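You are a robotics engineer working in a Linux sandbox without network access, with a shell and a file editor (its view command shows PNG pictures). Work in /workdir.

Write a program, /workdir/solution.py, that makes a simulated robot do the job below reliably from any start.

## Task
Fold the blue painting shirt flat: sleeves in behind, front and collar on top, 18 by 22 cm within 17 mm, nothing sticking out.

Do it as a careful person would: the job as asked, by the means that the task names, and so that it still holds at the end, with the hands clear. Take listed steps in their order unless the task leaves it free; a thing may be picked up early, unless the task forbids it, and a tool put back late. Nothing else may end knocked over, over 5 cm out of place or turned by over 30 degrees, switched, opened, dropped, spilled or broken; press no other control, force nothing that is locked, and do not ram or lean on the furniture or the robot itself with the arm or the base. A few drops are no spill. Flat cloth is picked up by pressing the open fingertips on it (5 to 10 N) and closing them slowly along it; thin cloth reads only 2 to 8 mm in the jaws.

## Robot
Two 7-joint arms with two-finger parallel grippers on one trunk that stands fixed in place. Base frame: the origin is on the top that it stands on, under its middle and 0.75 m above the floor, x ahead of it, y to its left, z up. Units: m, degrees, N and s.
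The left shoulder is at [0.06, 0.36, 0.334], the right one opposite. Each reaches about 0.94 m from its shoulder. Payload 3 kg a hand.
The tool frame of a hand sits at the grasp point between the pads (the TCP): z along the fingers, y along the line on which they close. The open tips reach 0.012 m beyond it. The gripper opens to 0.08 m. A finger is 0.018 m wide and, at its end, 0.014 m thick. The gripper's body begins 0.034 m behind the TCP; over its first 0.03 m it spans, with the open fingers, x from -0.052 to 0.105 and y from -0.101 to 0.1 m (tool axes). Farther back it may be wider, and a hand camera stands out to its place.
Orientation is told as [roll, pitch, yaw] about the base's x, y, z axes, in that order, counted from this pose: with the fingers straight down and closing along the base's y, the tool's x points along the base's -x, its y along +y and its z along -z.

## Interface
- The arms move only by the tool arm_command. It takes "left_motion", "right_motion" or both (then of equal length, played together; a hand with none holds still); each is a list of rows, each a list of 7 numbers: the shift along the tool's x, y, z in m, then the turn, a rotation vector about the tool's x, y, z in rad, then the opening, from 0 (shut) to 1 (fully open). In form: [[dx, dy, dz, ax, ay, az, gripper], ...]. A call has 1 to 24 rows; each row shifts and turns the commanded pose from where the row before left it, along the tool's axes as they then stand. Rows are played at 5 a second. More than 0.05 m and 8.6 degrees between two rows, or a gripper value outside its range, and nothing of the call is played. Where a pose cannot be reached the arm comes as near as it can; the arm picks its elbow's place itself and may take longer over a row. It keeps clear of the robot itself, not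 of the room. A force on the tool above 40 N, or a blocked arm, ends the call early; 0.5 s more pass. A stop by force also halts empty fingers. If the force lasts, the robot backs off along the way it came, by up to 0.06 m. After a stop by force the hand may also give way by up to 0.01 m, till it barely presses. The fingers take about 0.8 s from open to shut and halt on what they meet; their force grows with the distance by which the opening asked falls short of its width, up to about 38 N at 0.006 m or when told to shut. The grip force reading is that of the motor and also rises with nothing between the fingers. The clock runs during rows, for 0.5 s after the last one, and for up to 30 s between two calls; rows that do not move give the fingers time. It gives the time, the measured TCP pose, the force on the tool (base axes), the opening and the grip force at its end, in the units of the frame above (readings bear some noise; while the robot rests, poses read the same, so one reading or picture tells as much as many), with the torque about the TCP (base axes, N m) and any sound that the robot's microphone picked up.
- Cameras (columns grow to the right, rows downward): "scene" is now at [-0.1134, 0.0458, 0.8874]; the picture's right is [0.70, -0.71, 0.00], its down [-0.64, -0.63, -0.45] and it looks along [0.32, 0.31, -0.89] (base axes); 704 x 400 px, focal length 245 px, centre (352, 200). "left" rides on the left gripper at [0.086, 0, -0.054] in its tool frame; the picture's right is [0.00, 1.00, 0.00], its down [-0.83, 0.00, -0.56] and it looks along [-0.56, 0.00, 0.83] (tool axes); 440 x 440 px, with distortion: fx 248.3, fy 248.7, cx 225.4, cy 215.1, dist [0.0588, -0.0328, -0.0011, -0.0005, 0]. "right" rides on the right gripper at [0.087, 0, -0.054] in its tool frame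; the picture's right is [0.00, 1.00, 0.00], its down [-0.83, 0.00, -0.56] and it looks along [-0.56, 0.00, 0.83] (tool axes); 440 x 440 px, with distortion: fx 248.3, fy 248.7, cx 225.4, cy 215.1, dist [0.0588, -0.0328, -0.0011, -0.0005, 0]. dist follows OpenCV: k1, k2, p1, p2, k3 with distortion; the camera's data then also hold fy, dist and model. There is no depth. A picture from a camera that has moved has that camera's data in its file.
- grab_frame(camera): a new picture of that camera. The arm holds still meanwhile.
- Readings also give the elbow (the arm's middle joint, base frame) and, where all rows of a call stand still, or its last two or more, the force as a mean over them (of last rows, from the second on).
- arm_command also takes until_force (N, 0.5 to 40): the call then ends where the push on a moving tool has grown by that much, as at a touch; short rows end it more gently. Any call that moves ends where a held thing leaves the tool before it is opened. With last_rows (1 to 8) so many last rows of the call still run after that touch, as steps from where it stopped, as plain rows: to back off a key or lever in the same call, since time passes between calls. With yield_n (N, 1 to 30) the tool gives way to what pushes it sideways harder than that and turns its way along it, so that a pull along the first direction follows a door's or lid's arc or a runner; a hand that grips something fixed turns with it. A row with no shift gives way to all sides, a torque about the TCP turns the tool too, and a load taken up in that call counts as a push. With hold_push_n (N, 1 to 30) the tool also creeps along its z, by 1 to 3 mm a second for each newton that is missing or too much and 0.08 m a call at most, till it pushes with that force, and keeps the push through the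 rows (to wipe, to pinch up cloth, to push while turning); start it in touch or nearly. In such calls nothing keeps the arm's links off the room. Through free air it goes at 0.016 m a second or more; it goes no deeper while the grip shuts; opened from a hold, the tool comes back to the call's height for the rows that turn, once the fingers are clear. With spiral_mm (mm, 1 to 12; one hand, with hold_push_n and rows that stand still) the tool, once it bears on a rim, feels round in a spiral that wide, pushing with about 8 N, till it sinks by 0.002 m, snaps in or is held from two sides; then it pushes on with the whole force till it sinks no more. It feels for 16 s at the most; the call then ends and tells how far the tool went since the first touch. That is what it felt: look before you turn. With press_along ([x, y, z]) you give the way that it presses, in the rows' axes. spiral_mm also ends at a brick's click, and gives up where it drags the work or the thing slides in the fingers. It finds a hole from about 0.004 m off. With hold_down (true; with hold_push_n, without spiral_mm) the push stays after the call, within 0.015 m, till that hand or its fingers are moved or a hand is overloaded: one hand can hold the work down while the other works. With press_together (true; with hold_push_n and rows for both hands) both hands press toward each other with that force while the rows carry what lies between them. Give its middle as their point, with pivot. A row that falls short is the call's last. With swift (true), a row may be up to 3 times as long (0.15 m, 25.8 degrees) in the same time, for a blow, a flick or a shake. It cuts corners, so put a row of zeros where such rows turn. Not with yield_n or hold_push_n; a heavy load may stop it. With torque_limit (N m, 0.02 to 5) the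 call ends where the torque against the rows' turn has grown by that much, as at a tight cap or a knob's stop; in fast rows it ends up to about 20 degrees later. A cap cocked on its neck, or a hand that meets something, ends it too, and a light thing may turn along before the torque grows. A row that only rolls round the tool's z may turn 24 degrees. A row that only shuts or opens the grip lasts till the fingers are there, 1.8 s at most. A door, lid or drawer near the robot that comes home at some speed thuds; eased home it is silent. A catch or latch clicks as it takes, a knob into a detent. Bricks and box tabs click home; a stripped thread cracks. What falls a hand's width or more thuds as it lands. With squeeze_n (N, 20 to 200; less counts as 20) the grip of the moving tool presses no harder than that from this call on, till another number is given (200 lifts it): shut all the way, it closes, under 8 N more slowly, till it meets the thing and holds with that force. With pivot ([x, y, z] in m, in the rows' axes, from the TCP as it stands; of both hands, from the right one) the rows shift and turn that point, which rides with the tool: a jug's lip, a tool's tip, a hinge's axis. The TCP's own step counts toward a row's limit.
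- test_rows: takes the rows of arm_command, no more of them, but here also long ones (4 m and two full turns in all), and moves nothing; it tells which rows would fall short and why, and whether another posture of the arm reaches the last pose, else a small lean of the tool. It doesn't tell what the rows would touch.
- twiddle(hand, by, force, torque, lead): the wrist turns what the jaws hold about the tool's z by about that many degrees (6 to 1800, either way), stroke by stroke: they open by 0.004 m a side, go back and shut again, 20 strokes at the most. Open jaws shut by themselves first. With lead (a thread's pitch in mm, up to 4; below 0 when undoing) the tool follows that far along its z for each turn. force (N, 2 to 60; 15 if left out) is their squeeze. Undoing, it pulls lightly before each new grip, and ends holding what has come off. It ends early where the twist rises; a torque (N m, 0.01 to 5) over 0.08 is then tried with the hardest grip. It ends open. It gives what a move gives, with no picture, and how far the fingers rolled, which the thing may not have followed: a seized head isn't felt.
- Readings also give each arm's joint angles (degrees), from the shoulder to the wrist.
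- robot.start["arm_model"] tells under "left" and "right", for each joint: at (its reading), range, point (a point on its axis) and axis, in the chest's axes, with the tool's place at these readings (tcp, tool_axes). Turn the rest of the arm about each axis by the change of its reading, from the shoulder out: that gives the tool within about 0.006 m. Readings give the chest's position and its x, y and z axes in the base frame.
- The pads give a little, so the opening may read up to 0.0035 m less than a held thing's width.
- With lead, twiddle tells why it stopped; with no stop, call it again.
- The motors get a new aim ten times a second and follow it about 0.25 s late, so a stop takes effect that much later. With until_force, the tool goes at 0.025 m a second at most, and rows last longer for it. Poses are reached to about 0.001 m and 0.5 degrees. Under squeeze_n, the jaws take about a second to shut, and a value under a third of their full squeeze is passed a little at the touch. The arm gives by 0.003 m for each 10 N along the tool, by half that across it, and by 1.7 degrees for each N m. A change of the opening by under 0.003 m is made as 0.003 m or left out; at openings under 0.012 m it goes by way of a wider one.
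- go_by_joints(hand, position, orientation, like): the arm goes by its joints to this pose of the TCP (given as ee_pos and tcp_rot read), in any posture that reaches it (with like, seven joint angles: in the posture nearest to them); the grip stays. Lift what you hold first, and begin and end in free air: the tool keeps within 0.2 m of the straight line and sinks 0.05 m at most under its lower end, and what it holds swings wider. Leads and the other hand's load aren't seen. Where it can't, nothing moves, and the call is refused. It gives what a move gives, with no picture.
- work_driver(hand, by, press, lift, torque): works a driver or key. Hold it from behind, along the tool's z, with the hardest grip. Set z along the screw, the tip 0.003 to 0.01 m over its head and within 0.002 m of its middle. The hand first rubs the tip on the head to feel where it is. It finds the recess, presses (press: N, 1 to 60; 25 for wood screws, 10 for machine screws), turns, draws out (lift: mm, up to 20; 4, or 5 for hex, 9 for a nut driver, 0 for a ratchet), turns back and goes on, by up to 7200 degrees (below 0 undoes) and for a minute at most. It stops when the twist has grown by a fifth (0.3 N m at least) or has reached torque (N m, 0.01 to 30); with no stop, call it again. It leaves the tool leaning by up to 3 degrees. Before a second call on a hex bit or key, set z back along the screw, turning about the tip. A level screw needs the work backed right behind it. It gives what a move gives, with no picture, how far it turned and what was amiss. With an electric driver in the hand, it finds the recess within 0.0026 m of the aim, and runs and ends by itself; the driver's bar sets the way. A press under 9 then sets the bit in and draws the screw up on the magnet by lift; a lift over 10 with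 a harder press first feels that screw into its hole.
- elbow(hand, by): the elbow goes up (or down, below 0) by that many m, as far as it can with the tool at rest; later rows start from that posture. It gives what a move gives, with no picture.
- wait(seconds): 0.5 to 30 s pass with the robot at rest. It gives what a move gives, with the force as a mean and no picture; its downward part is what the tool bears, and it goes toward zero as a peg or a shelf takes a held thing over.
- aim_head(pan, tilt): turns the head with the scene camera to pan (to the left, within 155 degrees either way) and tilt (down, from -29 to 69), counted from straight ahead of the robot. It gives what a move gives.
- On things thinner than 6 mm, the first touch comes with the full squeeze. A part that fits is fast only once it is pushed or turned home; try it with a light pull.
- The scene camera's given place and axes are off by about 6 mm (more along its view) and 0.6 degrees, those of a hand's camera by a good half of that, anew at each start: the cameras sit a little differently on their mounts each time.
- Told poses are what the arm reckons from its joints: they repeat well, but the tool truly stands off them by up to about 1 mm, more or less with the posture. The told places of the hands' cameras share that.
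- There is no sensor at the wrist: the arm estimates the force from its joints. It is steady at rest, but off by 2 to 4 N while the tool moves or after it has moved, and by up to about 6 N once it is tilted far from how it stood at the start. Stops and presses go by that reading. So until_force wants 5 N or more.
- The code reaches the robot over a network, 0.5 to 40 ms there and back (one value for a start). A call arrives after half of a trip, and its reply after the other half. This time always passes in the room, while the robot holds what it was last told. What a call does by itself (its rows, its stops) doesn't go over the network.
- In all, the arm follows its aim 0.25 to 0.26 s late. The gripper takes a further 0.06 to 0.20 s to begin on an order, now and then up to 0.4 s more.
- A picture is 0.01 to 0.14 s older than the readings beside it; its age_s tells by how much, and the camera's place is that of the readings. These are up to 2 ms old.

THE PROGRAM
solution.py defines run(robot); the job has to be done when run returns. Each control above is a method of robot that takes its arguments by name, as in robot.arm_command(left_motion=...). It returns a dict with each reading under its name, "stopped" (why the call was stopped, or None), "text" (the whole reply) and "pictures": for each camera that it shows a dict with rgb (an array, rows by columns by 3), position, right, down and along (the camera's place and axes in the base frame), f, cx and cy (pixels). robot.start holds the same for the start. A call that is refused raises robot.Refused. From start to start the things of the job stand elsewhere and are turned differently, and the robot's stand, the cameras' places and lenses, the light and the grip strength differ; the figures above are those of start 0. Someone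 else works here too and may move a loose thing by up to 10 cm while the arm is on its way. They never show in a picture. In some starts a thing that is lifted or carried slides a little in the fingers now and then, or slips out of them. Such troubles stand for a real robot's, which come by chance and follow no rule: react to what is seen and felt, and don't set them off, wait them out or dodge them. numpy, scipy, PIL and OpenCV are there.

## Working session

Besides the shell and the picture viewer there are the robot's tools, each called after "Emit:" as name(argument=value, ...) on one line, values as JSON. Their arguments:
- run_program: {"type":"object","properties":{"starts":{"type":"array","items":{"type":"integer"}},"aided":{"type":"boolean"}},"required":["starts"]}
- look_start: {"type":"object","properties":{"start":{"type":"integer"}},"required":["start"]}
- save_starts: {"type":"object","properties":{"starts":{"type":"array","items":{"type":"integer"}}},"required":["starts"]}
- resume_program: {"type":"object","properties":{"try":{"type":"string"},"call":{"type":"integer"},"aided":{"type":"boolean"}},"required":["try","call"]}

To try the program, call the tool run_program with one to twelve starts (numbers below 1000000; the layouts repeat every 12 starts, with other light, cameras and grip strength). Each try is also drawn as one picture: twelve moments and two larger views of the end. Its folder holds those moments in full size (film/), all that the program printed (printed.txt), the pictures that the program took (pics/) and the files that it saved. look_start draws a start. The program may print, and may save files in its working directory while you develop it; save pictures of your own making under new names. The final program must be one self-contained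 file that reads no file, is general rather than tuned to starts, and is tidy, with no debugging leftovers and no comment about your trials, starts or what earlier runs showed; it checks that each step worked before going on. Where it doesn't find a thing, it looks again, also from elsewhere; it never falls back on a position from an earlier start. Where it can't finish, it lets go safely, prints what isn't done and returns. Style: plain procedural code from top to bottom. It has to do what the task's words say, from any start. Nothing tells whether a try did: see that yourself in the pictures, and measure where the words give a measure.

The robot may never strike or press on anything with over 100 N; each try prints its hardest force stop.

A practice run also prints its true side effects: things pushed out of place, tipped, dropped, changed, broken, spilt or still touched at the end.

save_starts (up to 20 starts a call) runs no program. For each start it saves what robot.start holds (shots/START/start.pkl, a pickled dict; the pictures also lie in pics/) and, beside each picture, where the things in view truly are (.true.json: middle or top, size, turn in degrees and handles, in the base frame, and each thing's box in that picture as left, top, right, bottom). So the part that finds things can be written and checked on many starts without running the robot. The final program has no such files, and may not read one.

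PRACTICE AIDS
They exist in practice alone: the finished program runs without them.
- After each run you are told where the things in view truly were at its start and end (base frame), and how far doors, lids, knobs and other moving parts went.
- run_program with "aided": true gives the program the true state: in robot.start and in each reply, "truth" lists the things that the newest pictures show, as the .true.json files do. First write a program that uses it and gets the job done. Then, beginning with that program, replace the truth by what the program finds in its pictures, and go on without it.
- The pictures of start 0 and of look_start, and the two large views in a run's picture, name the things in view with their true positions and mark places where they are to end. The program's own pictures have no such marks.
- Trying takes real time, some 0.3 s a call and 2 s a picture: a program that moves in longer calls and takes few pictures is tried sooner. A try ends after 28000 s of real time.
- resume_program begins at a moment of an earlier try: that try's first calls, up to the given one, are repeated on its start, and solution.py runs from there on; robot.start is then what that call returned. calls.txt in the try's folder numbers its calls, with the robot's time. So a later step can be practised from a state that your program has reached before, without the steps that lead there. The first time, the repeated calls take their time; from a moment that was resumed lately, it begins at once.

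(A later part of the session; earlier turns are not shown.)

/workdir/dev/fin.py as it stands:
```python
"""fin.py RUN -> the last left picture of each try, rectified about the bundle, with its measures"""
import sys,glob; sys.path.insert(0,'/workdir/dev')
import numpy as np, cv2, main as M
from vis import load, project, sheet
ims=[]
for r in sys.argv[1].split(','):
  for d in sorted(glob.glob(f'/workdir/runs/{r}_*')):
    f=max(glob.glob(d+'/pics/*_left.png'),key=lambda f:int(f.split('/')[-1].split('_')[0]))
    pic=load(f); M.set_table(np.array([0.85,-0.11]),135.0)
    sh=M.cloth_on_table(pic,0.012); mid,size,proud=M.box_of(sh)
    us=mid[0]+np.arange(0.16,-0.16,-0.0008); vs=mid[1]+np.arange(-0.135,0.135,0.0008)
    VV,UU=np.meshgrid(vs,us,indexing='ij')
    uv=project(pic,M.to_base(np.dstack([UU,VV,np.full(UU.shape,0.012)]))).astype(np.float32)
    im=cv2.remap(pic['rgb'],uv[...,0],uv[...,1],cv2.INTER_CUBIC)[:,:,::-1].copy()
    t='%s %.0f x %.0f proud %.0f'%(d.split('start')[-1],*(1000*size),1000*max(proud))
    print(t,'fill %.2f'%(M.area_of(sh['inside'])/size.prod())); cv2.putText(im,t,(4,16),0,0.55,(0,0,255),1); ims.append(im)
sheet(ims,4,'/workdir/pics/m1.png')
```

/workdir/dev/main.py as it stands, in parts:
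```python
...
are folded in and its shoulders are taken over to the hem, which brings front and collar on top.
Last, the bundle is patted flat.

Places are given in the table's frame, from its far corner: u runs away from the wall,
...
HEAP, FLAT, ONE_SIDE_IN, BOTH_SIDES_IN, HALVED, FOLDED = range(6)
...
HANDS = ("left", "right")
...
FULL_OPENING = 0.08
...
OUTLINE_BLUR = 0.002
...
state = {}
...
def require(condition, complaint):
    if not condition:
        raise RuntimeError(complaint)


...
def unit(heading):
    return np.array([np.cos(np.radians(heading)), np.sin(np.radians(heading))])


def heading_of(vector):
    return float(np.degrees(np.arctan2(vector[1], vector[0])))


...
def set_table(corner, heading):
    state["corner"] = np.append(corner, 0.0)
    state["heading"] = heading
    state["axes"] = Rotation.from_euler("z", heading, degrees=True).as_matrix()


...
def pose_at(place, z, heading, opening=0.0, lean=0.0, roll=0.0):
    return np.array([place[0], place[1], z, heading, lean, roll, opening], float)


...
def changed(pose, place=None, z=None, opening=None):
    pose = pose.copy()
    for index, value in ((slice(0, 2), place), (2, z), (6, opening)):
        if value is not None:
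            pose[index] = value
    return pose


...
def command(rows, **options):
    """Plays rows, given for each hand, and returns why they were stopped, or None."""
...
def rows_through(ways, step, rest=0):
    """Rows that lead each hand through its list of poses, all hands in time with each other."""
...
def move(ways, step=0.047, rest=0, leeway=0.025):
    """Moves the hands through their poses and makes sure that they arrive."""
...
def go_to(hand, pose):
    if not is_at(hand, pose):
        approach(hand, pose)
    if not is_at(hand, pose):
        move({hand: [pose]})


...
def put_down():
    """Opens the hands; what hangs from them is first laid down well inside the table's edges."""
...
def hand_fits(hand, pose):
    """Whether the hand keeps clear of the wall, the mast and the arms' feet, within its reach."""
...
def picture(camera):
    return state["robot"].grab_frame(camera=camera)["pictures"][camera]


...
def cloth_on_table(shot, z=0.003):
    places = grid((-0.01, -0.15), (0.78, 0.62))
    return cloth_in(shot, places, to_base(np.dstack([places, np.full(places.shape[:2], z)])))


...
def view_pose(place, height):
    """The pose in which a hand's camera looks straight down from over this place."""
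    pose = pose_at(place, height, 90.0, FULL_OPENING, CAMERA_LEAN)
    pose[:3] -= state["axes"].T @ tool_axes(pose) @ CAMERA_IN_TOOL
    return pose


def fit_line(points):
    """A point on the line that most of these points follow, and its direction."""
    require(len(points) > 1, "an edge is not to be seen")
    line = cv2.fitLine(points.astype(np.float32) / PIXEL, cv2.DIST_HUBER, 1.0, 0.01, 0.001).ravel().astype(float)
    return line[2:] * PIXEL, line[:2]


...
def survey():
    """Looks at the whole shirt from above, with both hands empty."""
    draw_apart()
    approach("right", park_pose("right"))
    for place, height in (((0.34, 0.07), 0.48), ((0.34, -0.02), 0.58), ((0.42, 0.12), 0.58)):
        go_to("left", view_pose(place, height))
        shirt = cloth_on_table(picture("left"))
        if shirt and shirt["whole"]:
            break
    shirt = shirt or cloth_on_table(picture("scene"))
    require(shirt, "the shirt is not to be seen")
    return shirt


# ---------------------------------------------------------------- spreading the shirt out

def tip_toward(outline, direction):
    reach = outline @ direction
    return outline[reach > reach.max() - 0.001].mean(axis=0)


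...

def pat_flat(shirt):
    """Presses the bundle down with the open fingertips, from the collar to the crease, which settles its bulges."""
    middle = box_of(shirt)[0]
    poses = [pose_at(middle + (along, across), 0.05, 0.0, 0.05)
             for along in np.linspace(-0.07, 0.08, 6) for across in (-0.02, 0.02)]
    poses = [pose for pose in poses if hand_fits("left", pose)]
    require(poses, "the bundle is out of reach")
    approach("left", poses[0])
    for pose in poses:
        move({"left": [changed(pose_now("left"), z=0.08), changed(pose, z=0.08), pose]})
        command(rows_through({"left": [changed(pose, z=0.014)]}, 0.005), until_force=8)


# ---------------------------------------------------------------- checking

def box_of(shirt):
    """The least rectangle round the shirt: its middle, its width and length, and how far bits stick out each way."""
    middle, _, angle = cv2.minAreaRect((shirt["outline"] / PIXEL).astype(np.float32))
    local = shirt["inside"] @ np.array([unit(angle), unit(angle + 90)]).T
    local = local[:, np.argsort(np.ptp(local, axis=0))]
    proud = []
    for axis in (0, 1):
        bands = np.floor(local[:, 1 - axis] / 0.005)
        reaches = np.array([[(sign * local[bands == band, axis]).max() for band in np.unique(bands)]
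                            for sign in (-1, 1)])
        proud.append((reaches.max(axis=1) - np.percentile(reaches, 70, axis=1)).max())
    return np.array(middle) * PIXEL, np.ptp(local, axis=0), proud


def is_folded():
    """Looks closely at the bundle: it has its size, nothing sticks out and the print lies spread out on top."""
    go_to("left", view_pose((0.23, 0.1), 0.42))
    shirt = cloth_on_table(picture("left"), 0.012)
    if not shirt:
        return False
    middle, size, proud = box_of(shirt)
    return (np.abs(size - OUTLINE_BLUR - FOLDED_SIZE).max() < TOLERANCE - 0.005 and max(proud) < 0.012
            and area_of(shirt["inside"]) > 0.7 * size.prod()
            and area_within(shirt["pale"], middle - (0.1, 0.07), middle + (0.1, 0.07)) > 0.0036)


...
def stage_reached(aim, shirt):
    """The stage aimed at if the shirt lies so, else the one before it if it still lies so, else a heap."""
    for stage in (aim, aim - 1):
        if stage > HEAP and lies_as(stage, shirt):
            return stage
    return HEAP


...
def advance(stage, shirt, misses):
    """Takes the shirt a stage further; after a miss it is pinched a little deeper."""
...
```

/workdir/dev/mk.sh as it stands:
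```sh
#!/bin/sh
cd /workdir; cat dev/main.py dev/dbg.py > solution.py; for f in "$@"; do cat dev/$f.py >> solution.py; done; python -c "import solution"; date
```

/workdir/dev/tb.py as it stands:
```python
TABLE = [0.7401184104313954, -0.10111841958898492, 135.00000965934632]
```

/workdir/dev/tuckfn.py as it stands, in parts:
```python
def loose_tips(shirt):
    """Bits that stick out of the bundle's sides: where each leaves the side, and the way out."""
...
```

View /workdir/pics/m0.png

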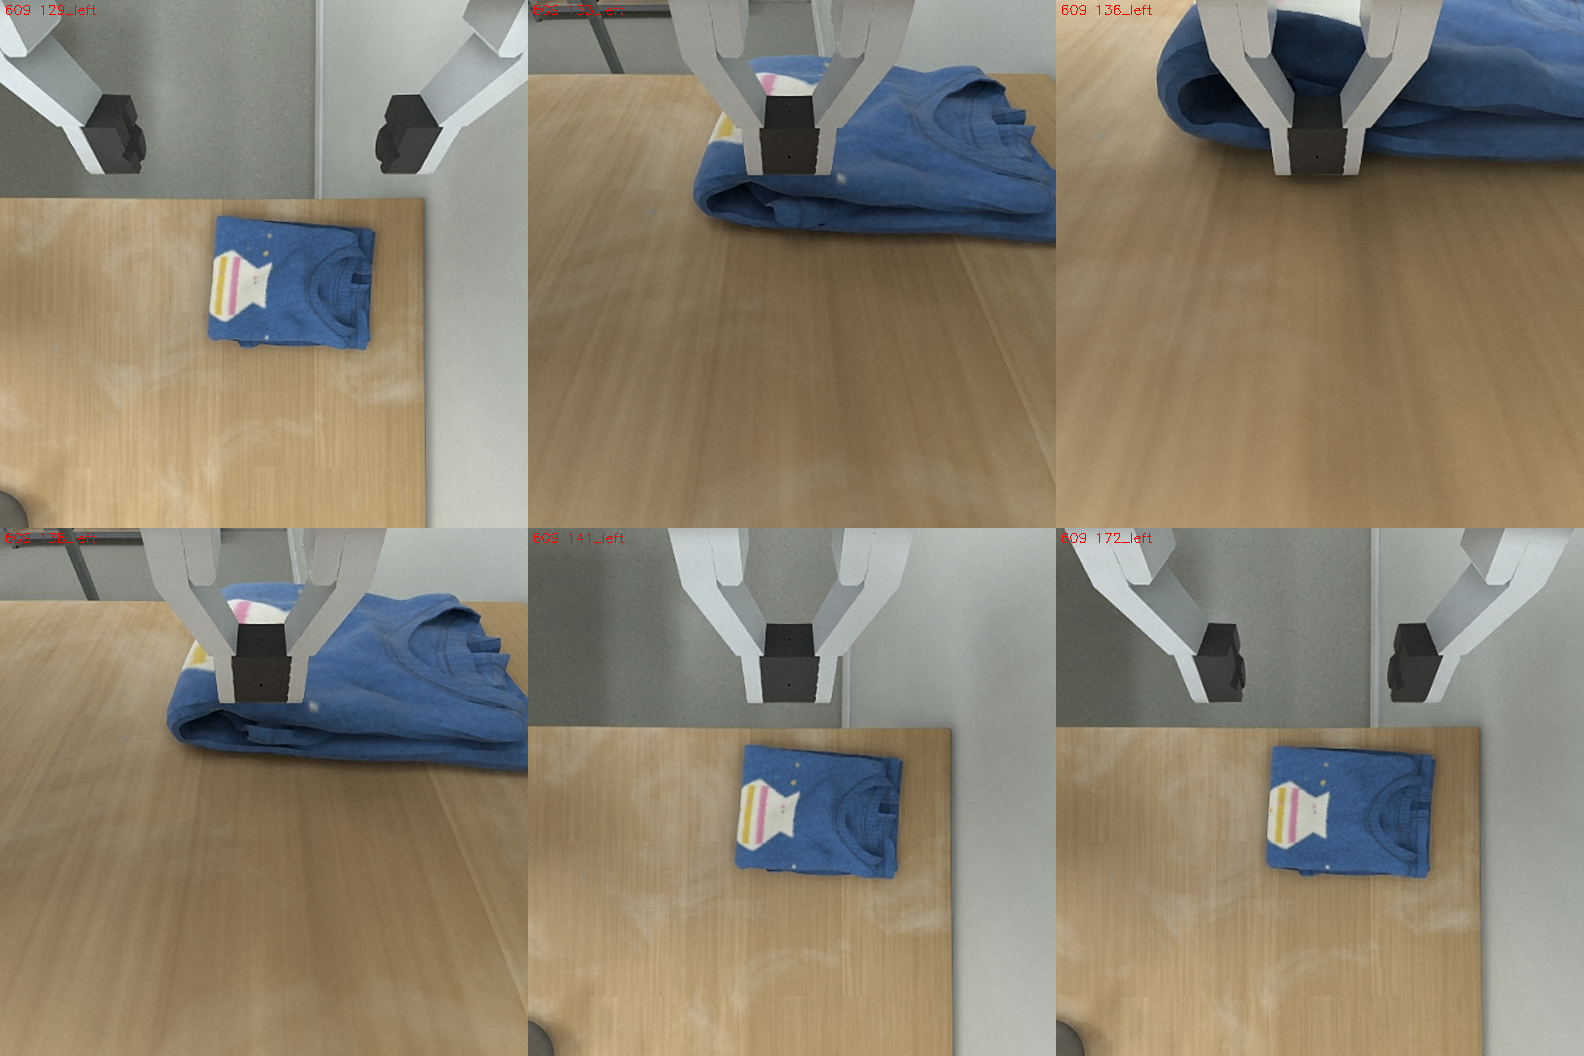

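```bash
cd /workdir && python - <<'EOF'
p='/workdir/dev/main.py'
s=open(p).read()
def rep(a,b):
    global s
    assert s.count(a)==1,a
    s=s.replace(a,b)
rep("Last, the bundle is patted flat.\n","Last, the bundle is patted flat and what peeps out of its sides is tucked in.\n")
rep('''    require(shirt, "the shirt is not to be seen")
    return shirt

''','''    require(shirt, "the shirt is not to be seen")
    return shirt


def look_at_bundle():
    """The folded shirt from straight above, or None."""
    go_to("left", view_pose((0.23, 0.1), 0.42))
    return cloth_on_table(picture("left"), 0.012)

''')
rep('''        command(rows_through({"left": [changed(pose, z=0.014)]}, 0.005), until_force=8)

''','''        command(rows_through({"left": [changed(pose, z=0.014)]}, 0.005), until_force=8)


def tuck_in_tips():
    """Pushes a tip that peeps out of either side of the bundle back in with the shut fingers."""
    shirt = look_at_bundle()
    require(shirt, "the bundle is not to be seen")
    offsets = shirt["outline"] - box_of(shirt)[0]
    for sign in (-1, 1):
        side = shirt["outline"][(np.abs(offsets[:, 0]) < 0.085) & (sign * offsets[:, 1] > 0.05)]
        point, along = fit_line(side)
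        outward = unit(heading_of(along * np.sign(along[0])) + sign * 90)
        tip = tip_toward(side, outward)
        proud = (tip - point) @ outward
        beside = pose_at(tip + 0.022 * outward, 0.016, 90.0)
        if proud > 0.003 and hand_fits("left", beside):
            go_to("left", changed(beside, z=0.08))
            move({"left": [beside]})
            move({"left": [changed(beside, place=tip - (proud - 0.004) * outward)]}, step=0.005, rest=1)
            move({"left": [beside, changed(beside, z=0.08)]}, step=0.02)

''')
rep('''    go_to("left", view_pose((0.23, 0.1), 0.42))
    shirt = cloth_on_table(picture("left"), 0.012)
    if not shirt:
''','''    shirt = look_at_bundle()
    if not shirt:
''')
rep("max(proud) < 0.012\n","max(proud) < 0.01\n")
rep('''        pat_flat(shirt)
    else:''','''        pat_flat(shirt)
        tuck_in_tips()
    else:''')
open(p,'w').write(s)
EOF
cat > dev/tuck2.py <<'EOF'

_look = look_at_bundle
def look_at_bundle():
    shirt = _look()
    _print('top', state['truth']['top_z'], np.round(1000 * (box_of(shirt)[1] - OUTLINE_BLUR)), np.round(1000 * np.array(box_of(shirt)[2])), ['%.1f@%.3f' % (1000 * p, q[0]) for q, o, p in loose_tips(shirt)])
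    return shirt

def _run(robot):
    state.update(robot=robot, reading=robot.start, opening={hand: FULL_OPENING for hand in HANDS})
    table = min(TABLES, key=lambda t: abs(t[3] - robot.start['clock']))
    set_table(np.array(table[:2]), table[2])
    look_at_bundle()
    for _ in range(3):
        advance(HALVED, survey(), 0)
        put_down()
        if stage_reached(FOLDED, survey()) == FOLDED:
            return _print('accepted')
EOF
grep -n grab_frame runs/047_start114/calls.txt | sed -n 10,16p; python dev/seq.py 047 114 4:10
```

```text
68:68 161.9 s grab_frame
81:81 199.3 s grab_frame
93:93 238.6 s grab_frame
95:95 240.4 s grab_frame
98:98 243.5 s grab_frame
105:105 258.3 s grab_frame
108:108 261.3 s grab_frame
114 [0.745785708837754, -0.1066817124451258] 135.31926236217558
```

View /workdir/pics/m1.png

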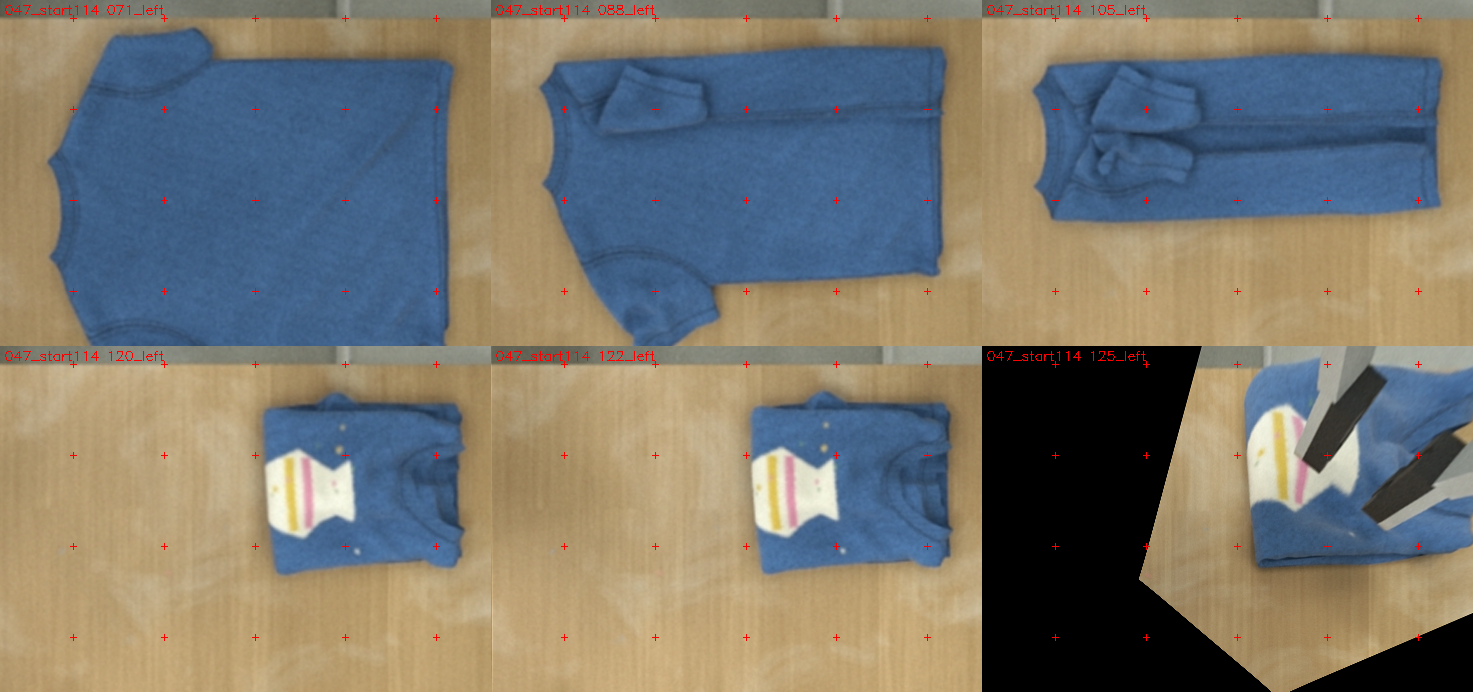

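```bash
cd /workdir && echo "TABLES = [[0.7401184104313954, -0.10111841958898492, 135.00000965934632, 243.4], [0.745785708837754, -0.1066817124451258, 135.31926236217558, 238.6], [0.6651158856548253, -0.17474392697645236, 135.21029650856596, 495.9]]" > dev/tb.py; sh dev/mk.sh tuckfn tuck2 tb
```

```text
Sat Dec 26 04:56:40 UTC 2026
```

Emit:
resume_program(try="057_start609", call=98, aided=true)

```text
start 609: the program ran to its end; ended at 312 s after 42 calls; force stops 0; side effects: none; picture: runs/059_start609/film.png
truly, at the start (base frame, m): blue painting shirt middle [0.31, 0.127, 0.022], its own corners (two of the hem, then the upper outer ends) [[0.321, 0.181, 0.003], [0.312, 0.12, 0.002], [0.24, 0.138, 0.001], [0.428, 0.094, 0.002]], the middle of its top edge [0.311, 0.069, 0.002], 22% lying open
truly, at the end (base frame, m): blue painting shirt middle [0.517, -0.047, 0.011], its own corners (two of the hem, then the upper outer ends) [[0.617, -0.119, 0.016], [0.592, -0.137, 0.01], [0.431, -0.074, 0.012], [0.566, -0.011, 0.009]], the middle of its top edge [0.575, -0.121, 0.01], 26% lying open
top 0.038 [174. 217.] [7. 4.] ['1.4@0.263', '5.0@0.245']
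top 0.029 [176. 220.] [8. 2.] ['0.4@0.182', '5.7@0.240']
top 0.031 [168. 220.] [2. 2.] ['0.4@0.182', '1.1@0.190']
accepted
FINAL 5 [0.17  0.222] 0.031
```

Emit:
resume_program(try="047_start114", call=93, aided=true)

```text
start 114: the program ran to its end; ended at 309 s after 43 calls; force stops 0; side effects: none; picture: runs/060_start114/film.png
truly, at the start (base frame, m): blue painting shirt middle [0.241, 0.11, 0.022], its own corners (two of the hem, then the upper outer ends) [[0.254, 0.164, 0.003], [0.243, 0.103, 0.002], [0.172, 0.122, 0.001], [0.359, 0.074, 0.002]], the middle of its top edge [0.241, 0.052, 0.002], 22% lying open
truly, at the end (base frame, m): blue painting shirt middle [0.516, -0.062, 0.011], its own corners (two of the hem, then the upper outer ends) [[0.608, -0.121, 0.01], [0.579, -0.143, 0.012], [0.506, -0.09, 0.011], [0.555, 0.022, 0.003]], the middle of its top edge [0.585, -0.135, 0.014], 25% lying open
top 0.038 [190. 212.] [13.  5.] ['12.6@0.213', '7.8@0.101']
top 0.03 [190. 215.] [14.  6.] ['11.8@0.211', '2.0@0.148']
top 0.031 [182. 215.] [7. 5.] ['4.9@0.207', '2.2@0.111']
accepted
FINAL 5 [0.184 0.217] 0.031
```

Emit:
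resume_program(try="057_start604", call=227, aided=true)

```text
start 604: the program ran to its end; ended at 567 s after 43 calls; force stops 0; side effects: none; picture: runs/061_start604/film.png
truly, at the start (base frame, m): blue painting shirt middle [0.165, 0.003, 0.022], its own corners (two of the hem, then the upper outer ends) [[0.175, 0.058, 0.003], [0.167, -0.004, 0.002], [0.095, 0.013, 0.001], [0.284, -0.028, 0.002]], the middle of its top edge [0.166, -0.055, 0.002], 22% lying open
truly, at the end (base frame, m): blue painting shirt middle [0.435, -0.143, 0.011], its own corners (two of the hem, then the upper outer ends) [[0.527, -0.206, 0.024], [0.492, -0.255, 0.015], [0.372, -0.203, 0.006], [0.473, -0.107, 0.009]], the middle of its top edge [0.505, -0.201, 0.009], 26% lying open
top 0.038 [183. 216.] [6. 5.] ['3.1@0.176', '6.5@0.203']
top 0.029 [186. 218.] [6. 4.] ['3.0@0.171', '6.1@0.198']
top 0.03 [183. 219.] [3. 4.] ['3.1@0.170', '3.0@0.197']
accepted
FINAL 5 [0.185 0.221] 0.03
```

```bash
cd /workdir && cp dev/main.py solution.py; ls -d runs/* | tail -3; python dev/fin.py 059,060,061
```

```text
runs/059_start609
runs/060_start114
runs/061_start604
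609 170 x 222 proud 2 fill 0.82
114 183 x 217 proud 7 fill 0.76
604 185 x 221 proud 4 fill 0.79
```

View /workdir/pics/m1.png

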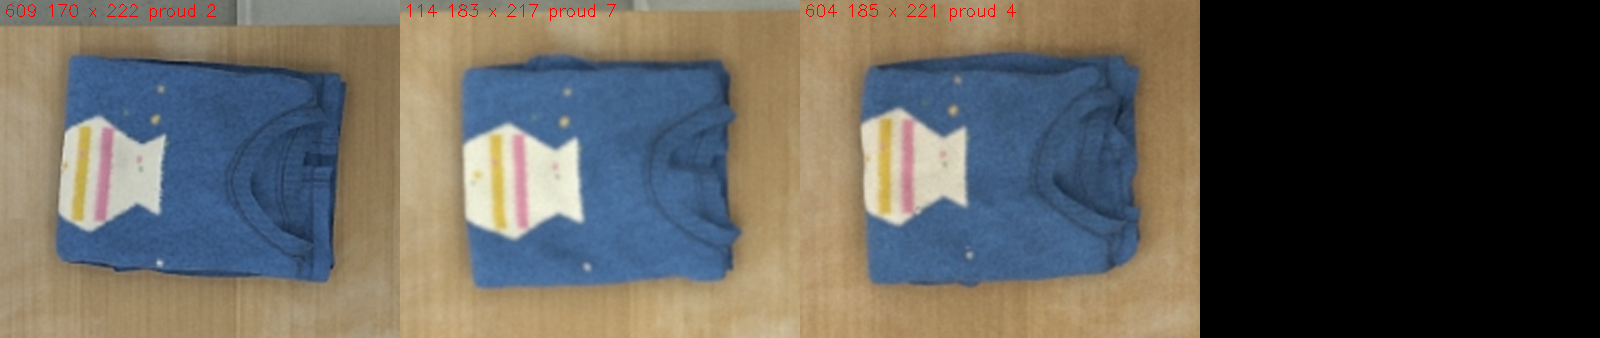

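```bash
cd /workdir && python - <<'EOF'
p='/workdir/dev/main.py'
s=open(p).read()
a=s.index('def tuck_in_tips():'); b=s.index('# ---------------------------------------------------------------- checking')
s=s[:a]+'''def peeping_tips(shirt):
    """The tips that peep out of the bundle's two sides, each with the way out and how far it stands proud."""
    offsets = shirt["outline"] - box_of(shirt)[0]
    tips = []
    for sign in (-1, 1):
        side = shirt["outline"][(np.abs(offsets[:, 0]) < 0.085) & (sign * offsets[:, 1] > 0.05)]
        point, along = fit_line(side)
        outward = unit(heading_of(along * np.sign(along[0])) + sign * 90)
        tip = tip_toward(side, outward)
        tips.append((tip, outward, (tip - point) @ outward))
    return [(tip, outward, proud) for tip, outward, proud in tips if proud > 0.0035]


def tuck_in_tips():
    """Pushes peeping tips back in with the side of the shut fingers, deeper each time that they are still seen."""
    for deeper in (-0.002, 0.002, 0.005):
        shirt = look_at_bundle()
        require(shirt, "the bundle is not to be seen")
        tips = peeping_tips(shirt)
        if not tips:
            return
        for tip, outward, proud in tips:
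            beside = pose_at(tip + 0.022 * outward, 0.016, 90.0)
            if hand_fits("left", beside):
                go_to("left", changed(beside, z=0.08))
                move({"left": [beside]})
                move({"left": [changed(beside, place=tip - (proud + deeper) * outward)]}, step=0.005, rest=1)
                move({"left": [beside, changed(beside, z=0.08)]}, step=0.02)


'''+s[b:]
open(p,'w').write(s)
EOF
sh dev/mk.sh tuckfn tuck2 tb
```

```text
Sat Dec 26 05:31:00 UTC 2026
```

Emit:
resume_program(try="057_start604", call=227, aided=true)

```text
start 604: the program ran to its end; ended at 573 s after 45 calls; force stops 0; side effects: none; picture: runs/062_start604/film.png
truly, at the start (base frame, m): blue painting shirt middle [0.165, 0.003, 0.022], its own corners (two of the hem, then the upper outer ends) [[0.175, 0.058, 0.003], [0.167, -0.004, 0.002], [0.095, 0.013, 0.001], [0.284, -0.028, 0.002]], the middle of its top edge [0.166, -0.055, 0.002], 22% lying open
truly, at the end (base frame, m): blue painting shirt middle [0.435, -0.144, 0.011], its own corners (two of the hem, then the upper outer ends) [[0.527, -0.206, 0.024], [0.492, -0.255, 0.015], [0.374, -0.202, 0.007], [0.473, -0.108, 0.009]], the middle of its top edge [0.504, -0.202, 0.009], 26% lying open
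top 0.038 [184. 215.] [5. 4.] ['3.1@0.176', '6.5@0.203']
top 0.03 [186. 218.] [6. 2.] ['3.0@0.171', '5.9@0.198']
top 0.031 [180. 218.] [2. 3.] ['2.9@0.172', '1.0@0.174']
top 0.031 [180. 219.] [3. 4.] ['2.9@0.171', '1.0@0.169']
accepted
FINAL 5 [0.182 0.221] 0.031
```

Emit:
resume_program(try="047_start114", call=93, aided=true)

```text
start 114: the program ran to its end; ended at 308 s after 45 calls; force stops 0; side effects: none; picture: runs/063_start114/film.png
truly, at the start (base frame, m): blue painting shirt middle [0.241, 0.11, 0.022], its own corners (two of the hem, then the upper outer ends) [[0.254, 0.164, 0.003], [0.243, 0.103, 0.002], [0.172, 0.122, 0.001], [0.359, 0.074, 0.002]], the middle of its top edge [0.241, 0.052, 0.002], 22% lying open
truly, at the end (base frame, m): blue painting shirt middle [0.516, -0.062, 0.011], its own corners (two of the hem, then the upper outer ends) [[0.608, -0.12, 0.01], [0.579, -0.142, 0.011], [0.506, -0.089, 0.009], [0.552, 0.022, 0.003]], the middle of its top edge [0.586, -0.134, 0.015], 25% lying open
top 0.038 [190. 212.] [13.  4.] ['12.7@0.214', '8.1@0.102']
top 0.03 [188. 215.] [13.  6.] ['11.1@0.212', '3.2@0.099']
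top 0.032 [179. 216.] [5. 5.] ['3.4@0.210', '2.6@0.100']
top 0.032 [179. 215.] [5. 5.] ['3.7@0.216', '2.8@0.099']
accepted
FINAL 5 [0.181 0.217] 0.032
```

Emit:
resume_program(try="057_start609", call=98, aided=true)

```text
start 609: the program ran to its end; ended at 316 s after 45 calls; force stops 0; side effects: none; picture: runs/064_start609/film.png
truly, at the start (base frame, m): blue painting shirt middle [0.31, 0.127, 0.022], its own corners (two of the hem, then the upper outer ends) [[0.321, 0.181, 0.003], [0.312, 0.12, 0.002], [0.24, 0.138, 0.001], [0.428, 0.094, 0.002]], the middle of its top edge [0.311, 0.069, 0.002], 22% lying open
truly, at the end (base frame, m): blue painting shirt middle [0.517, -0.048, 0.011], its own corners (two of the hem, then the upper outer ends) [[0.618, -0.12, 0.016], [0.593, -0.138, 0.01], [0.431, -0.076, 0.011], [0.567, -0.012, 0.009]], the middle of its top edge [0.577, -0.122, 0.01], 26% lying open
top 0.038 [174. 217.] [7. 4.] ['1.4@0.263', '5.0@0.245']
top 0.028 [176. 219.] [8. 2.] ['0.5@0.179', '6.2@0.237']
top 0.031 [168. 220.] [1. 2.] ['0.4@0.181', '1.2@0.186']
top 0.031 [169. 220.] [2. 2.] ['0.4@0.181', '1.3@0.196']
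accepted
FINAL 5 [0.171 0.222] 0.031
```

```bash
cd /workdir && cp dev/main.py solution.py; ls -d runs/* | tail -3; python dev/fin.py 062,063,064
```

```text
runs/062_start604
runs/063_start114
runs/064_start609
604 182 x 221 proud 2 fill 0.80
114 181 x 217 proud 5 fill 0.77
609 171 x 222 proud 2 fill 0.82
```

View /workdir/pics/m1.png

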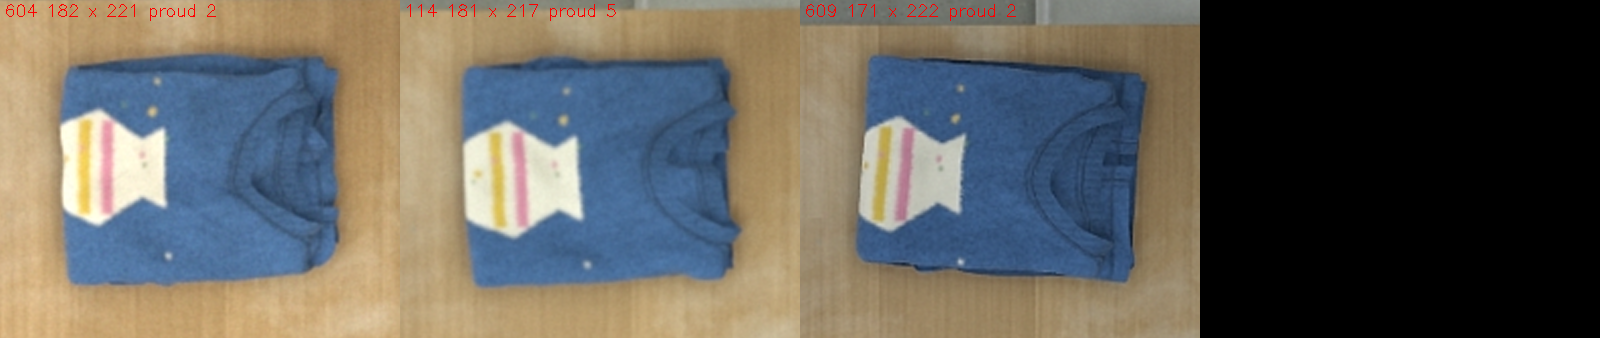

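```bash
cd /workdir && md5sum solution.py dev/main.py && cp dev/main.py dev/main_065.py; awk 'length>120' solution.py | wc -l; grep -n -E "truth|open\(|_print" solution.py; python -c "import solution"; diff dev/main_057.py solution.py
```

```text
99c8a2fcb51670f0b70caad89d0cd3cd  solution.py
99c8a2fcb51670f0b70caad89d0cd3cd  dev/main.py
0
5c5
< Last, the bundle is patted flat.
---
> Last, the bundle is patted flat and what peeps out of its sides is tucked in.
489a490,495
> def look_at_bundle():
>     """The folded shirt from straight above, or None."""
>     go_to("left", view_pose((0.23, 0.1), 0.42))
>     return cloth_on_table(picture("left"), 0.012)
> 
> 
813a820,849
> def peeping_tips(shirt):
>     """The tips that peep out of the bundle's two sides, each with the way out and how far it stands proud."""
>     offsets = shirt["outline"] - box_of(shirt)[0]
>     tips = []
>     for sign in (-1, 1):
>         side = shirt["outline"][(np.abs(offsets[:, 0]) < 0.085) & (sign * offsets[:, 1] > 0.05)]
>         point, along = fit_line(side)
>         outward = unit(heading_of(along * np.sign(along[0])) + sign * 90)
>         tip = tip_toward(side, outward)
>         tips.append((tip, outward, (tip - point) @ outward))
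>     return [(tip, outward, proud) for tip, outward, proud in tips if proud > 0.0035]
> 
> 
> def tuck_in_tips():
>     """Pushes peeping tips back in with the side of the shut fingers, deeper each time that they are still seen."""
>     for deeper in (-0.002, 0.002, 0.005):
>         shirt = look_at_bundle()
>         require(shirt, "the bundle is not to be seen")
>         tips = peeping_tips(shirt)
>         if not tips:
>             return
>         for tip, outward, proud in tips:
>             beside = pose_at(tip + 0.022 * outward, 0.016, 90.0)
>             if hand_fits("left", beside):
>                 go_to("left", changed(beside, z=0.08))
>                 move({"left": [beside]})
>                 move({"left": [changed(beside, place=tip - (proud + deeper) * outward)]}, step=0.005, rest=1)
>                 move({"left": [beside, changed(beside, z=0.08)]}, step=0.02)
> 
> 
832,833c868
<     go_to("left", view_pose((0.23, 0.1), 0.42))
<     shirt = cloth_on_table(picture("left"), 0.012)
---
>     shirt = look_at_bundle()
837c872
<     return (np.abs(size - OUTLINE_BLUR - FOLDED_SIZE).max() < TOLERANCE - 0.005 and max(proud) < 0.012
---
>     return (np.abs(size - OUTLINE_BLUR - FOLDED_SIZE).max() < TOLERANCE - 0.005 and max(proud) < 0.01
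877a913
>         tuck_in_tips()
```

Emit:
run_program(starts=[720,721,722,723,724,725,726,727,728,729,730,731])

```text
start 720: the program ran to its end; ended at 284 s after 124 calls; force stops 0; side effects: none; picture: runs/065_start720/film.png
truly, at the start (base frame, m): blue painting shirt middle [0.295, 0.14, 0.022], its own corners (two of the hem, then the upper outer ends) [[0.301, 0.195, 0.003], [0.298, 0.134, 0.002], [0.225, 0.143, 0.001], [0.416, 0.12, 0.002]], the middle of its top edge [0.302, 0.083, 0.002], 22% lying open
truly, at the end (base frame, m): blue painting shirt middle [0.503, -0.037, 0.011], its own corners (two of the hem, then the upper outer ends) [[0.603, -0.099, 0.01], [0.576, -0.138, 0.021], [0.446, -0.043, 0.013], [0.541, -0.016, 0.009]], the middle of its top edge [0.558, -0.116, 0.017], 27% lying open
The shirt is folded.

start 721: the program ran to its end; ended at 281 s after 124 calls; force stops 0; side effects: none; picture: runs/065_start721/film.png
truly, at the start (base frame, m): blue painting shirt middle [0.315, 0.122, 0.022], its own corners (two of the hem, then the upper outer ends) [[0.333, 0.175, 0.003], [0.317, 0.115, 0.002], [0.248, 0.14, 0.001], [0.429, 0.075, 0.002]], the middle of its top edge [0.31, 0.064, 0.002], 22% lying open
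truly, at the end (base frame, m): blue painting shirt middle [0.509, -0.072, 0.011], its own corners (two of the hem, then the upper outer ends) [[0.613, -0.122, 0.02], [0.569, -0.166, 0.015], [0.479, -0.113, 0.009], [0.538, -0.019, 0.009]], the middle of its top edge [0.581, -0.131, 0.006], 27% lying open
The shirt is folded.

start 722: the program ran to its end; ended at 282 s after 124 calls; force stops 0; side effects: none; picture: runs/065_start722/film.png
truly, at the start (base frame, m): blue painting shirt middle [0.251, 0.139, 0.022], its own corners (two of the hem, then the upper outer ends) [[0.286, 0.182, 0.003], [0.249, 0.132, 0.002], [0.195, 0.181, 0.001], [0.339, 0.054, 0.002]], the middle of its top edge [0.224, 0.088, 0.002], 22% lying open
truly, at the end (base frame, m): blue painting shirt middle [0.515, -0.058, 0.011], its own corners (two of the hem, then the upper outer ends) [[0.627, -0.113, 0.012], [0.585, -0.137, 0.014], [0.47, -0.097, 0.009], [0.564, 0.011, 0.012]], the middle of its top edge [0.587, -0.116, 0.006], 26% lying open
The shirt is folded.

start 723: the program ran to its end; ended at 330 s after 136 calls; force stops 0; side effects: none; picture: runs/065_start723/film.png
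truly, at the start (base frame, m): blue painting shirt middle [0.298, 0.084, 0.022], its own corners (two of the hem, then the upper outer ends) [[0.317, 0.136, 0.003], [0.3, 0.077, 0.002], [0.231, 0.103, 0.001], [0.411, 0.035, 0.002]], the middle of its top edge [0.292, 0.026, 0.002], 22% lying open
truly, at the end (base frame, m): blue painting shirt middle [0.464, -0.091, 0.011], its own corners (two of the hem, then the upper outer ends) [[0.576, -0.152, 0.012], [0.538, -0.188, 0.015], [0.424, -0.1, 0.009], [0.494, -0.033, 0.009]], the middle of its top edge [0.532, -0.157, 0.017], 27% lying open
Trying again: the shoulders could not be picked up
The shirt is folded.

start 724: the program ran to its end; ended at 282 s after 124 calls; force stops 0; side effects: none; picture: runs/065_start724/film.png
truly, at the start (base frame, m): blue painting shirt middle [0.165, 0.003, 0.022], its own corners (two of the hem, then the upper outer ends) [[0.175, 0.058, 0.003], [0.167, -0.004, 0.002], [0.095, 0.013, 0.001], [0.284, -0.028, 0.002]], the middle of its top edge [0.166, -0.055, 0.002], 22% lying open
truly, at the end (base frame, m): blue painting shirt middle [0.443, -0.132, 0.011], its own corners (two of the hem, then the upper outer ends) [[0.535, -0.207, 0.015], [0.502, -0.248, 0.016], [0.395, -0.148, 0.012], [0.479, -0.088, 0.009]], the middle of its top edge [0.508, -0.197, 0.006], 27% lying open
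The shirt is folded.

start 725: the program ran to its end; ended at 287 s after 125 calls; force stops 0; side effects: none; picture: runs/065_start725/film.png
truly, at the start (base frame, m): blue painting shirt middle [0.22, 0.077, 0.022], its own corners (two of the hem, then the upper outer ends) [[0.237, 0.13, 0.003], [0.221, 0.07, 0.002], [0.152, 0.095, 0.001], [0.334, 0.032, 0.002]], the middle of its top edge [0.215, 0.02, 0.002], 22% lying open
truly, at the end (base frame, m): blue painting shirt middle [0.474, -0.081, 0.012], its own corners (two of the hem, then the upper outer ends) [[0.589, -0.137, 0.01], [0.552, -0.176, 0.018], [0.411, -0.088, 0.01], [0.504, -0.035, 0.011]], the middle of its top edge [0.526, -0.15, 0.014], 27% lying open
The shirt is folded.

start 726: the program ran to its end; ended at 981 s after 434 calls; force stops 0; side effects: none; picture: runs/065_start726/film.png
truly, at the start (base frame, m): blue painting shirt middle [0.241, 0.11, 0.022], its own corners (two of the hem, then the upper outer ends) [[0.254, 0.164, 0.003], [0.243, 0.103, 0.002], [0.172, 0.122, 0.001], [0.359, 0.074, 0.002]], the middle of its top edge [0.241, 0.052, 0.002], 22% lying open
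truly, at the end (base frame, m): blue painting shirt middle [0.517, -0.057, 0.012], its own corners (two of the hem, then the upper outer ends) [[0.623, -0.112, 0.01], [0.584, -0.152, 0.016], [0.453, -0.072, 0.009], [0.553, -0.016, 0.015]], the middle of its top edge [0.578, -0.129, 0.018], 26% lying open
Trying again: a tip of the shirt is out of reach
Trying again: a move was stopped: stopped in row 3 (right hand): the held thing left the tool; the commanded pose is now the measured one
The shirt is folded.

start 727: the program ran to its end; ended at 2445 s after 1161 calls; force stops 0; side effects: none; picture: runs/065_start727/film.png
truly, at the start (base frame, m): blue painting shirt middle [0.217, 0.022, 0.022], its own corners (two of the hem, then the upper outer ends) [[0.254, 0.064, 0.003], [0.216, 0.015, 0.002], [0.162, 0.066, 0.001], [0.303, -0.066, 0.002]], the middle of its top edge [0.189, -0.028, 0.002], 22% lying open
truly, at the end (base frame, m): blue painting shirt middle [0.429, -0.124, 0.012], its own corners (two of the hem, then the upper outer ends) [[0.532, -0.19, 0.011], [0.491, -0.237, 0.011], [0.355, -0.121, 0.011], [0.472, -0.074, 0.014]], the middle of its top edge [0.494, -0.189, 0.006], 28% lying open
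Trying again: a move was stopped: stopped in row 3 (right hand): the held thing left the tool; the commanded pose is now the measured one
Trying again: it found no way there; nothing moved
Trying again: the shirt's far end leaves no room between the arms
Trying again: the shirt slipped out of the fingers
Trying again: the shirt's far end could not be picked up
Trying again: the shirt's far end could not be picked up
Trying again: a move was stopped: stopped in row 3 (left hand): the held thing left the tool; the commanded pose is now the measured one
Trying again: the shirt slipped out of the fingers
Trying again: the shirt's far end leaves no room between the arms
The shirt is folded.

start 728: the program ran to its end; ended at 2805 s after 1268 calls; force stops 0; side effects: none; picture: runs/065_start728/film.png
truly, at the start (base frame, m): blue painting shirt middle [0.251, 0.102, 0.022], its own corners (two of the hem, then the upper outer ends) [[0.247, 0.157, 0.003], [0.255, 0.096, 0.002], [0.181, 0.093, 0.001], [0.374, 0.102, 0.002]], the middle of its top edge [0.267, 0.046, 0.002], 22% lying open
truly, at the end (base frame, m): blue painting shirt middle [0.49, -0.058, 0.011], its own corners (two of the hem, then the upper outer ends) [[0.614, -0.111, 0.025], [0.544, -0.188, 0.017], [0.439, -0.055, 0.016], [0.515, -0.002, 0.009]], the middle of its top edge [0.525, -0.107, 0.006], 30% lying open
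Trying again: the near side could not be picked up
Trying again: the shoulders could not be picked up
Trying again: the shoulders could not be picked up
Trying again: the near side could not be picked up
Trying again: the near side could not be picked up
Trying again: the shoulders could not be picked up
Trying again: the shoulders could not be picked up
The shirt is folded.

start 729: the program ran to its end; ended at 277 s after 124 calls; force stops 0; side effects: none; picture: runs/065_start729/film.png
truly, at the start (base frame, m): blue painting shirt middle [0.31, 0.127, 0.022], its own corners (two of the hem, then the upper outer ends) [[0.321, 0.181, 0.003], [0.312, 0.12, 0.002], [0.24, 0.138, 0.001], [0.428, 0.094, 0.002]], the middle of its top edge [0.311, 0.069, 0.002], 22% lying open
truly, at the end (base frame, m): blue painting shirt middle [0.502, -0.066, 0.011], its own corners (two of the hem, then the upper outer ends) [[0.619, -0.124, 0.018], [0.57, -0.18, 0.014], [0.446, -0.085, 0.009], [0.548, 0.003, 0.016]], the middle of its top edge [0.56, -0.13, 0.009], 28% lying open
The shirt is folded.

start 730: the program ran to its end; ended at 286 s after 124 calls; force stops 0; side effects: none; picture: runs/065_start730/film.png
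truly, at the start (base frame, m): blue painting shirt middle [0.246, 0.092, 0.022], its own corners (two of the hem, then the upper outer ends) [[0.274, 0.14, 0.003], [0.246, 0.085, 0.002], [0.184, 0.125, 0.001], [0.347, 0.022, 0.002]], the middle of its top edge [0.228, 0.037, 0.002], 22% lying open
truly, at the end (base frame, m): blue painting shirt middle [0.51, -0.051, 0.011], its own corners (two of the hem, then the upper outer ends) [[0.616, -0.12, 0.019], [0.585, -0.142, 0.017], [0.466, -0.078, 0.012], [0.558, -0.006, 0.01]], the middle of its top edge [0.568, -0.121, 0.013], 27% lying open
The shirt is folded.

start 731: the program ran to its end; ended at 311 s after 137 calls; force stops 0; side effects: none; picture: runs/065_start731/film.png
truly, at the start (base frame, m): blue painting shirt middle [0.302, 0.081, 0.022], its own corners (two of the hem, then the upper outer ends) [[0.314, 0.135, 0.003], [0.304, 0.074, 0.002], [0.233, 0.092, 0.001], [0.42, 0.047, 0.002]], the middle of its top edge [0.302, 0.023, 0.002], 22% lying open
truly, at the end (base frame, m): blue painting shirt middle [0.503, -0.069, 0.012], its own corners (two of the hem, then the upper outer ends) [[0.607, -0.139, 0.019], [0.564, -0.159, 0.011], [0.496, -0.105, 0.014], [0.475, -0.037, 0.008]], the middle of its top edge [0.568, -0.104, 0.01], 27% lying open
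Trying again: the shoulders could not be picked up
The shirt is folded.
```

```bash
cd /workdir && python dev/fin.py 065
```

```text
720 173 x 223 proud 1 fill 0.82
721 185 x 219 proud 2 fill 0.81
722 179 x 217 proud 6 fill 0.79
723 177 x 223 proud 4 fill 0.81
724 186 x 226 proud 2 fill 0.83
725 177 x 224 proud 2 fill 0.82
726 178 x 222 proud 3 fill 0.80
727 183 x 216 proud 2 fill 0.84
728 186 x 226 proud 3 fill 0.85
729 180 x 224 proud 5 fill 0.81
730 171 x 225 proud 4 fill 0.81
731 185 x 228 proud 4 fill 0.79
```

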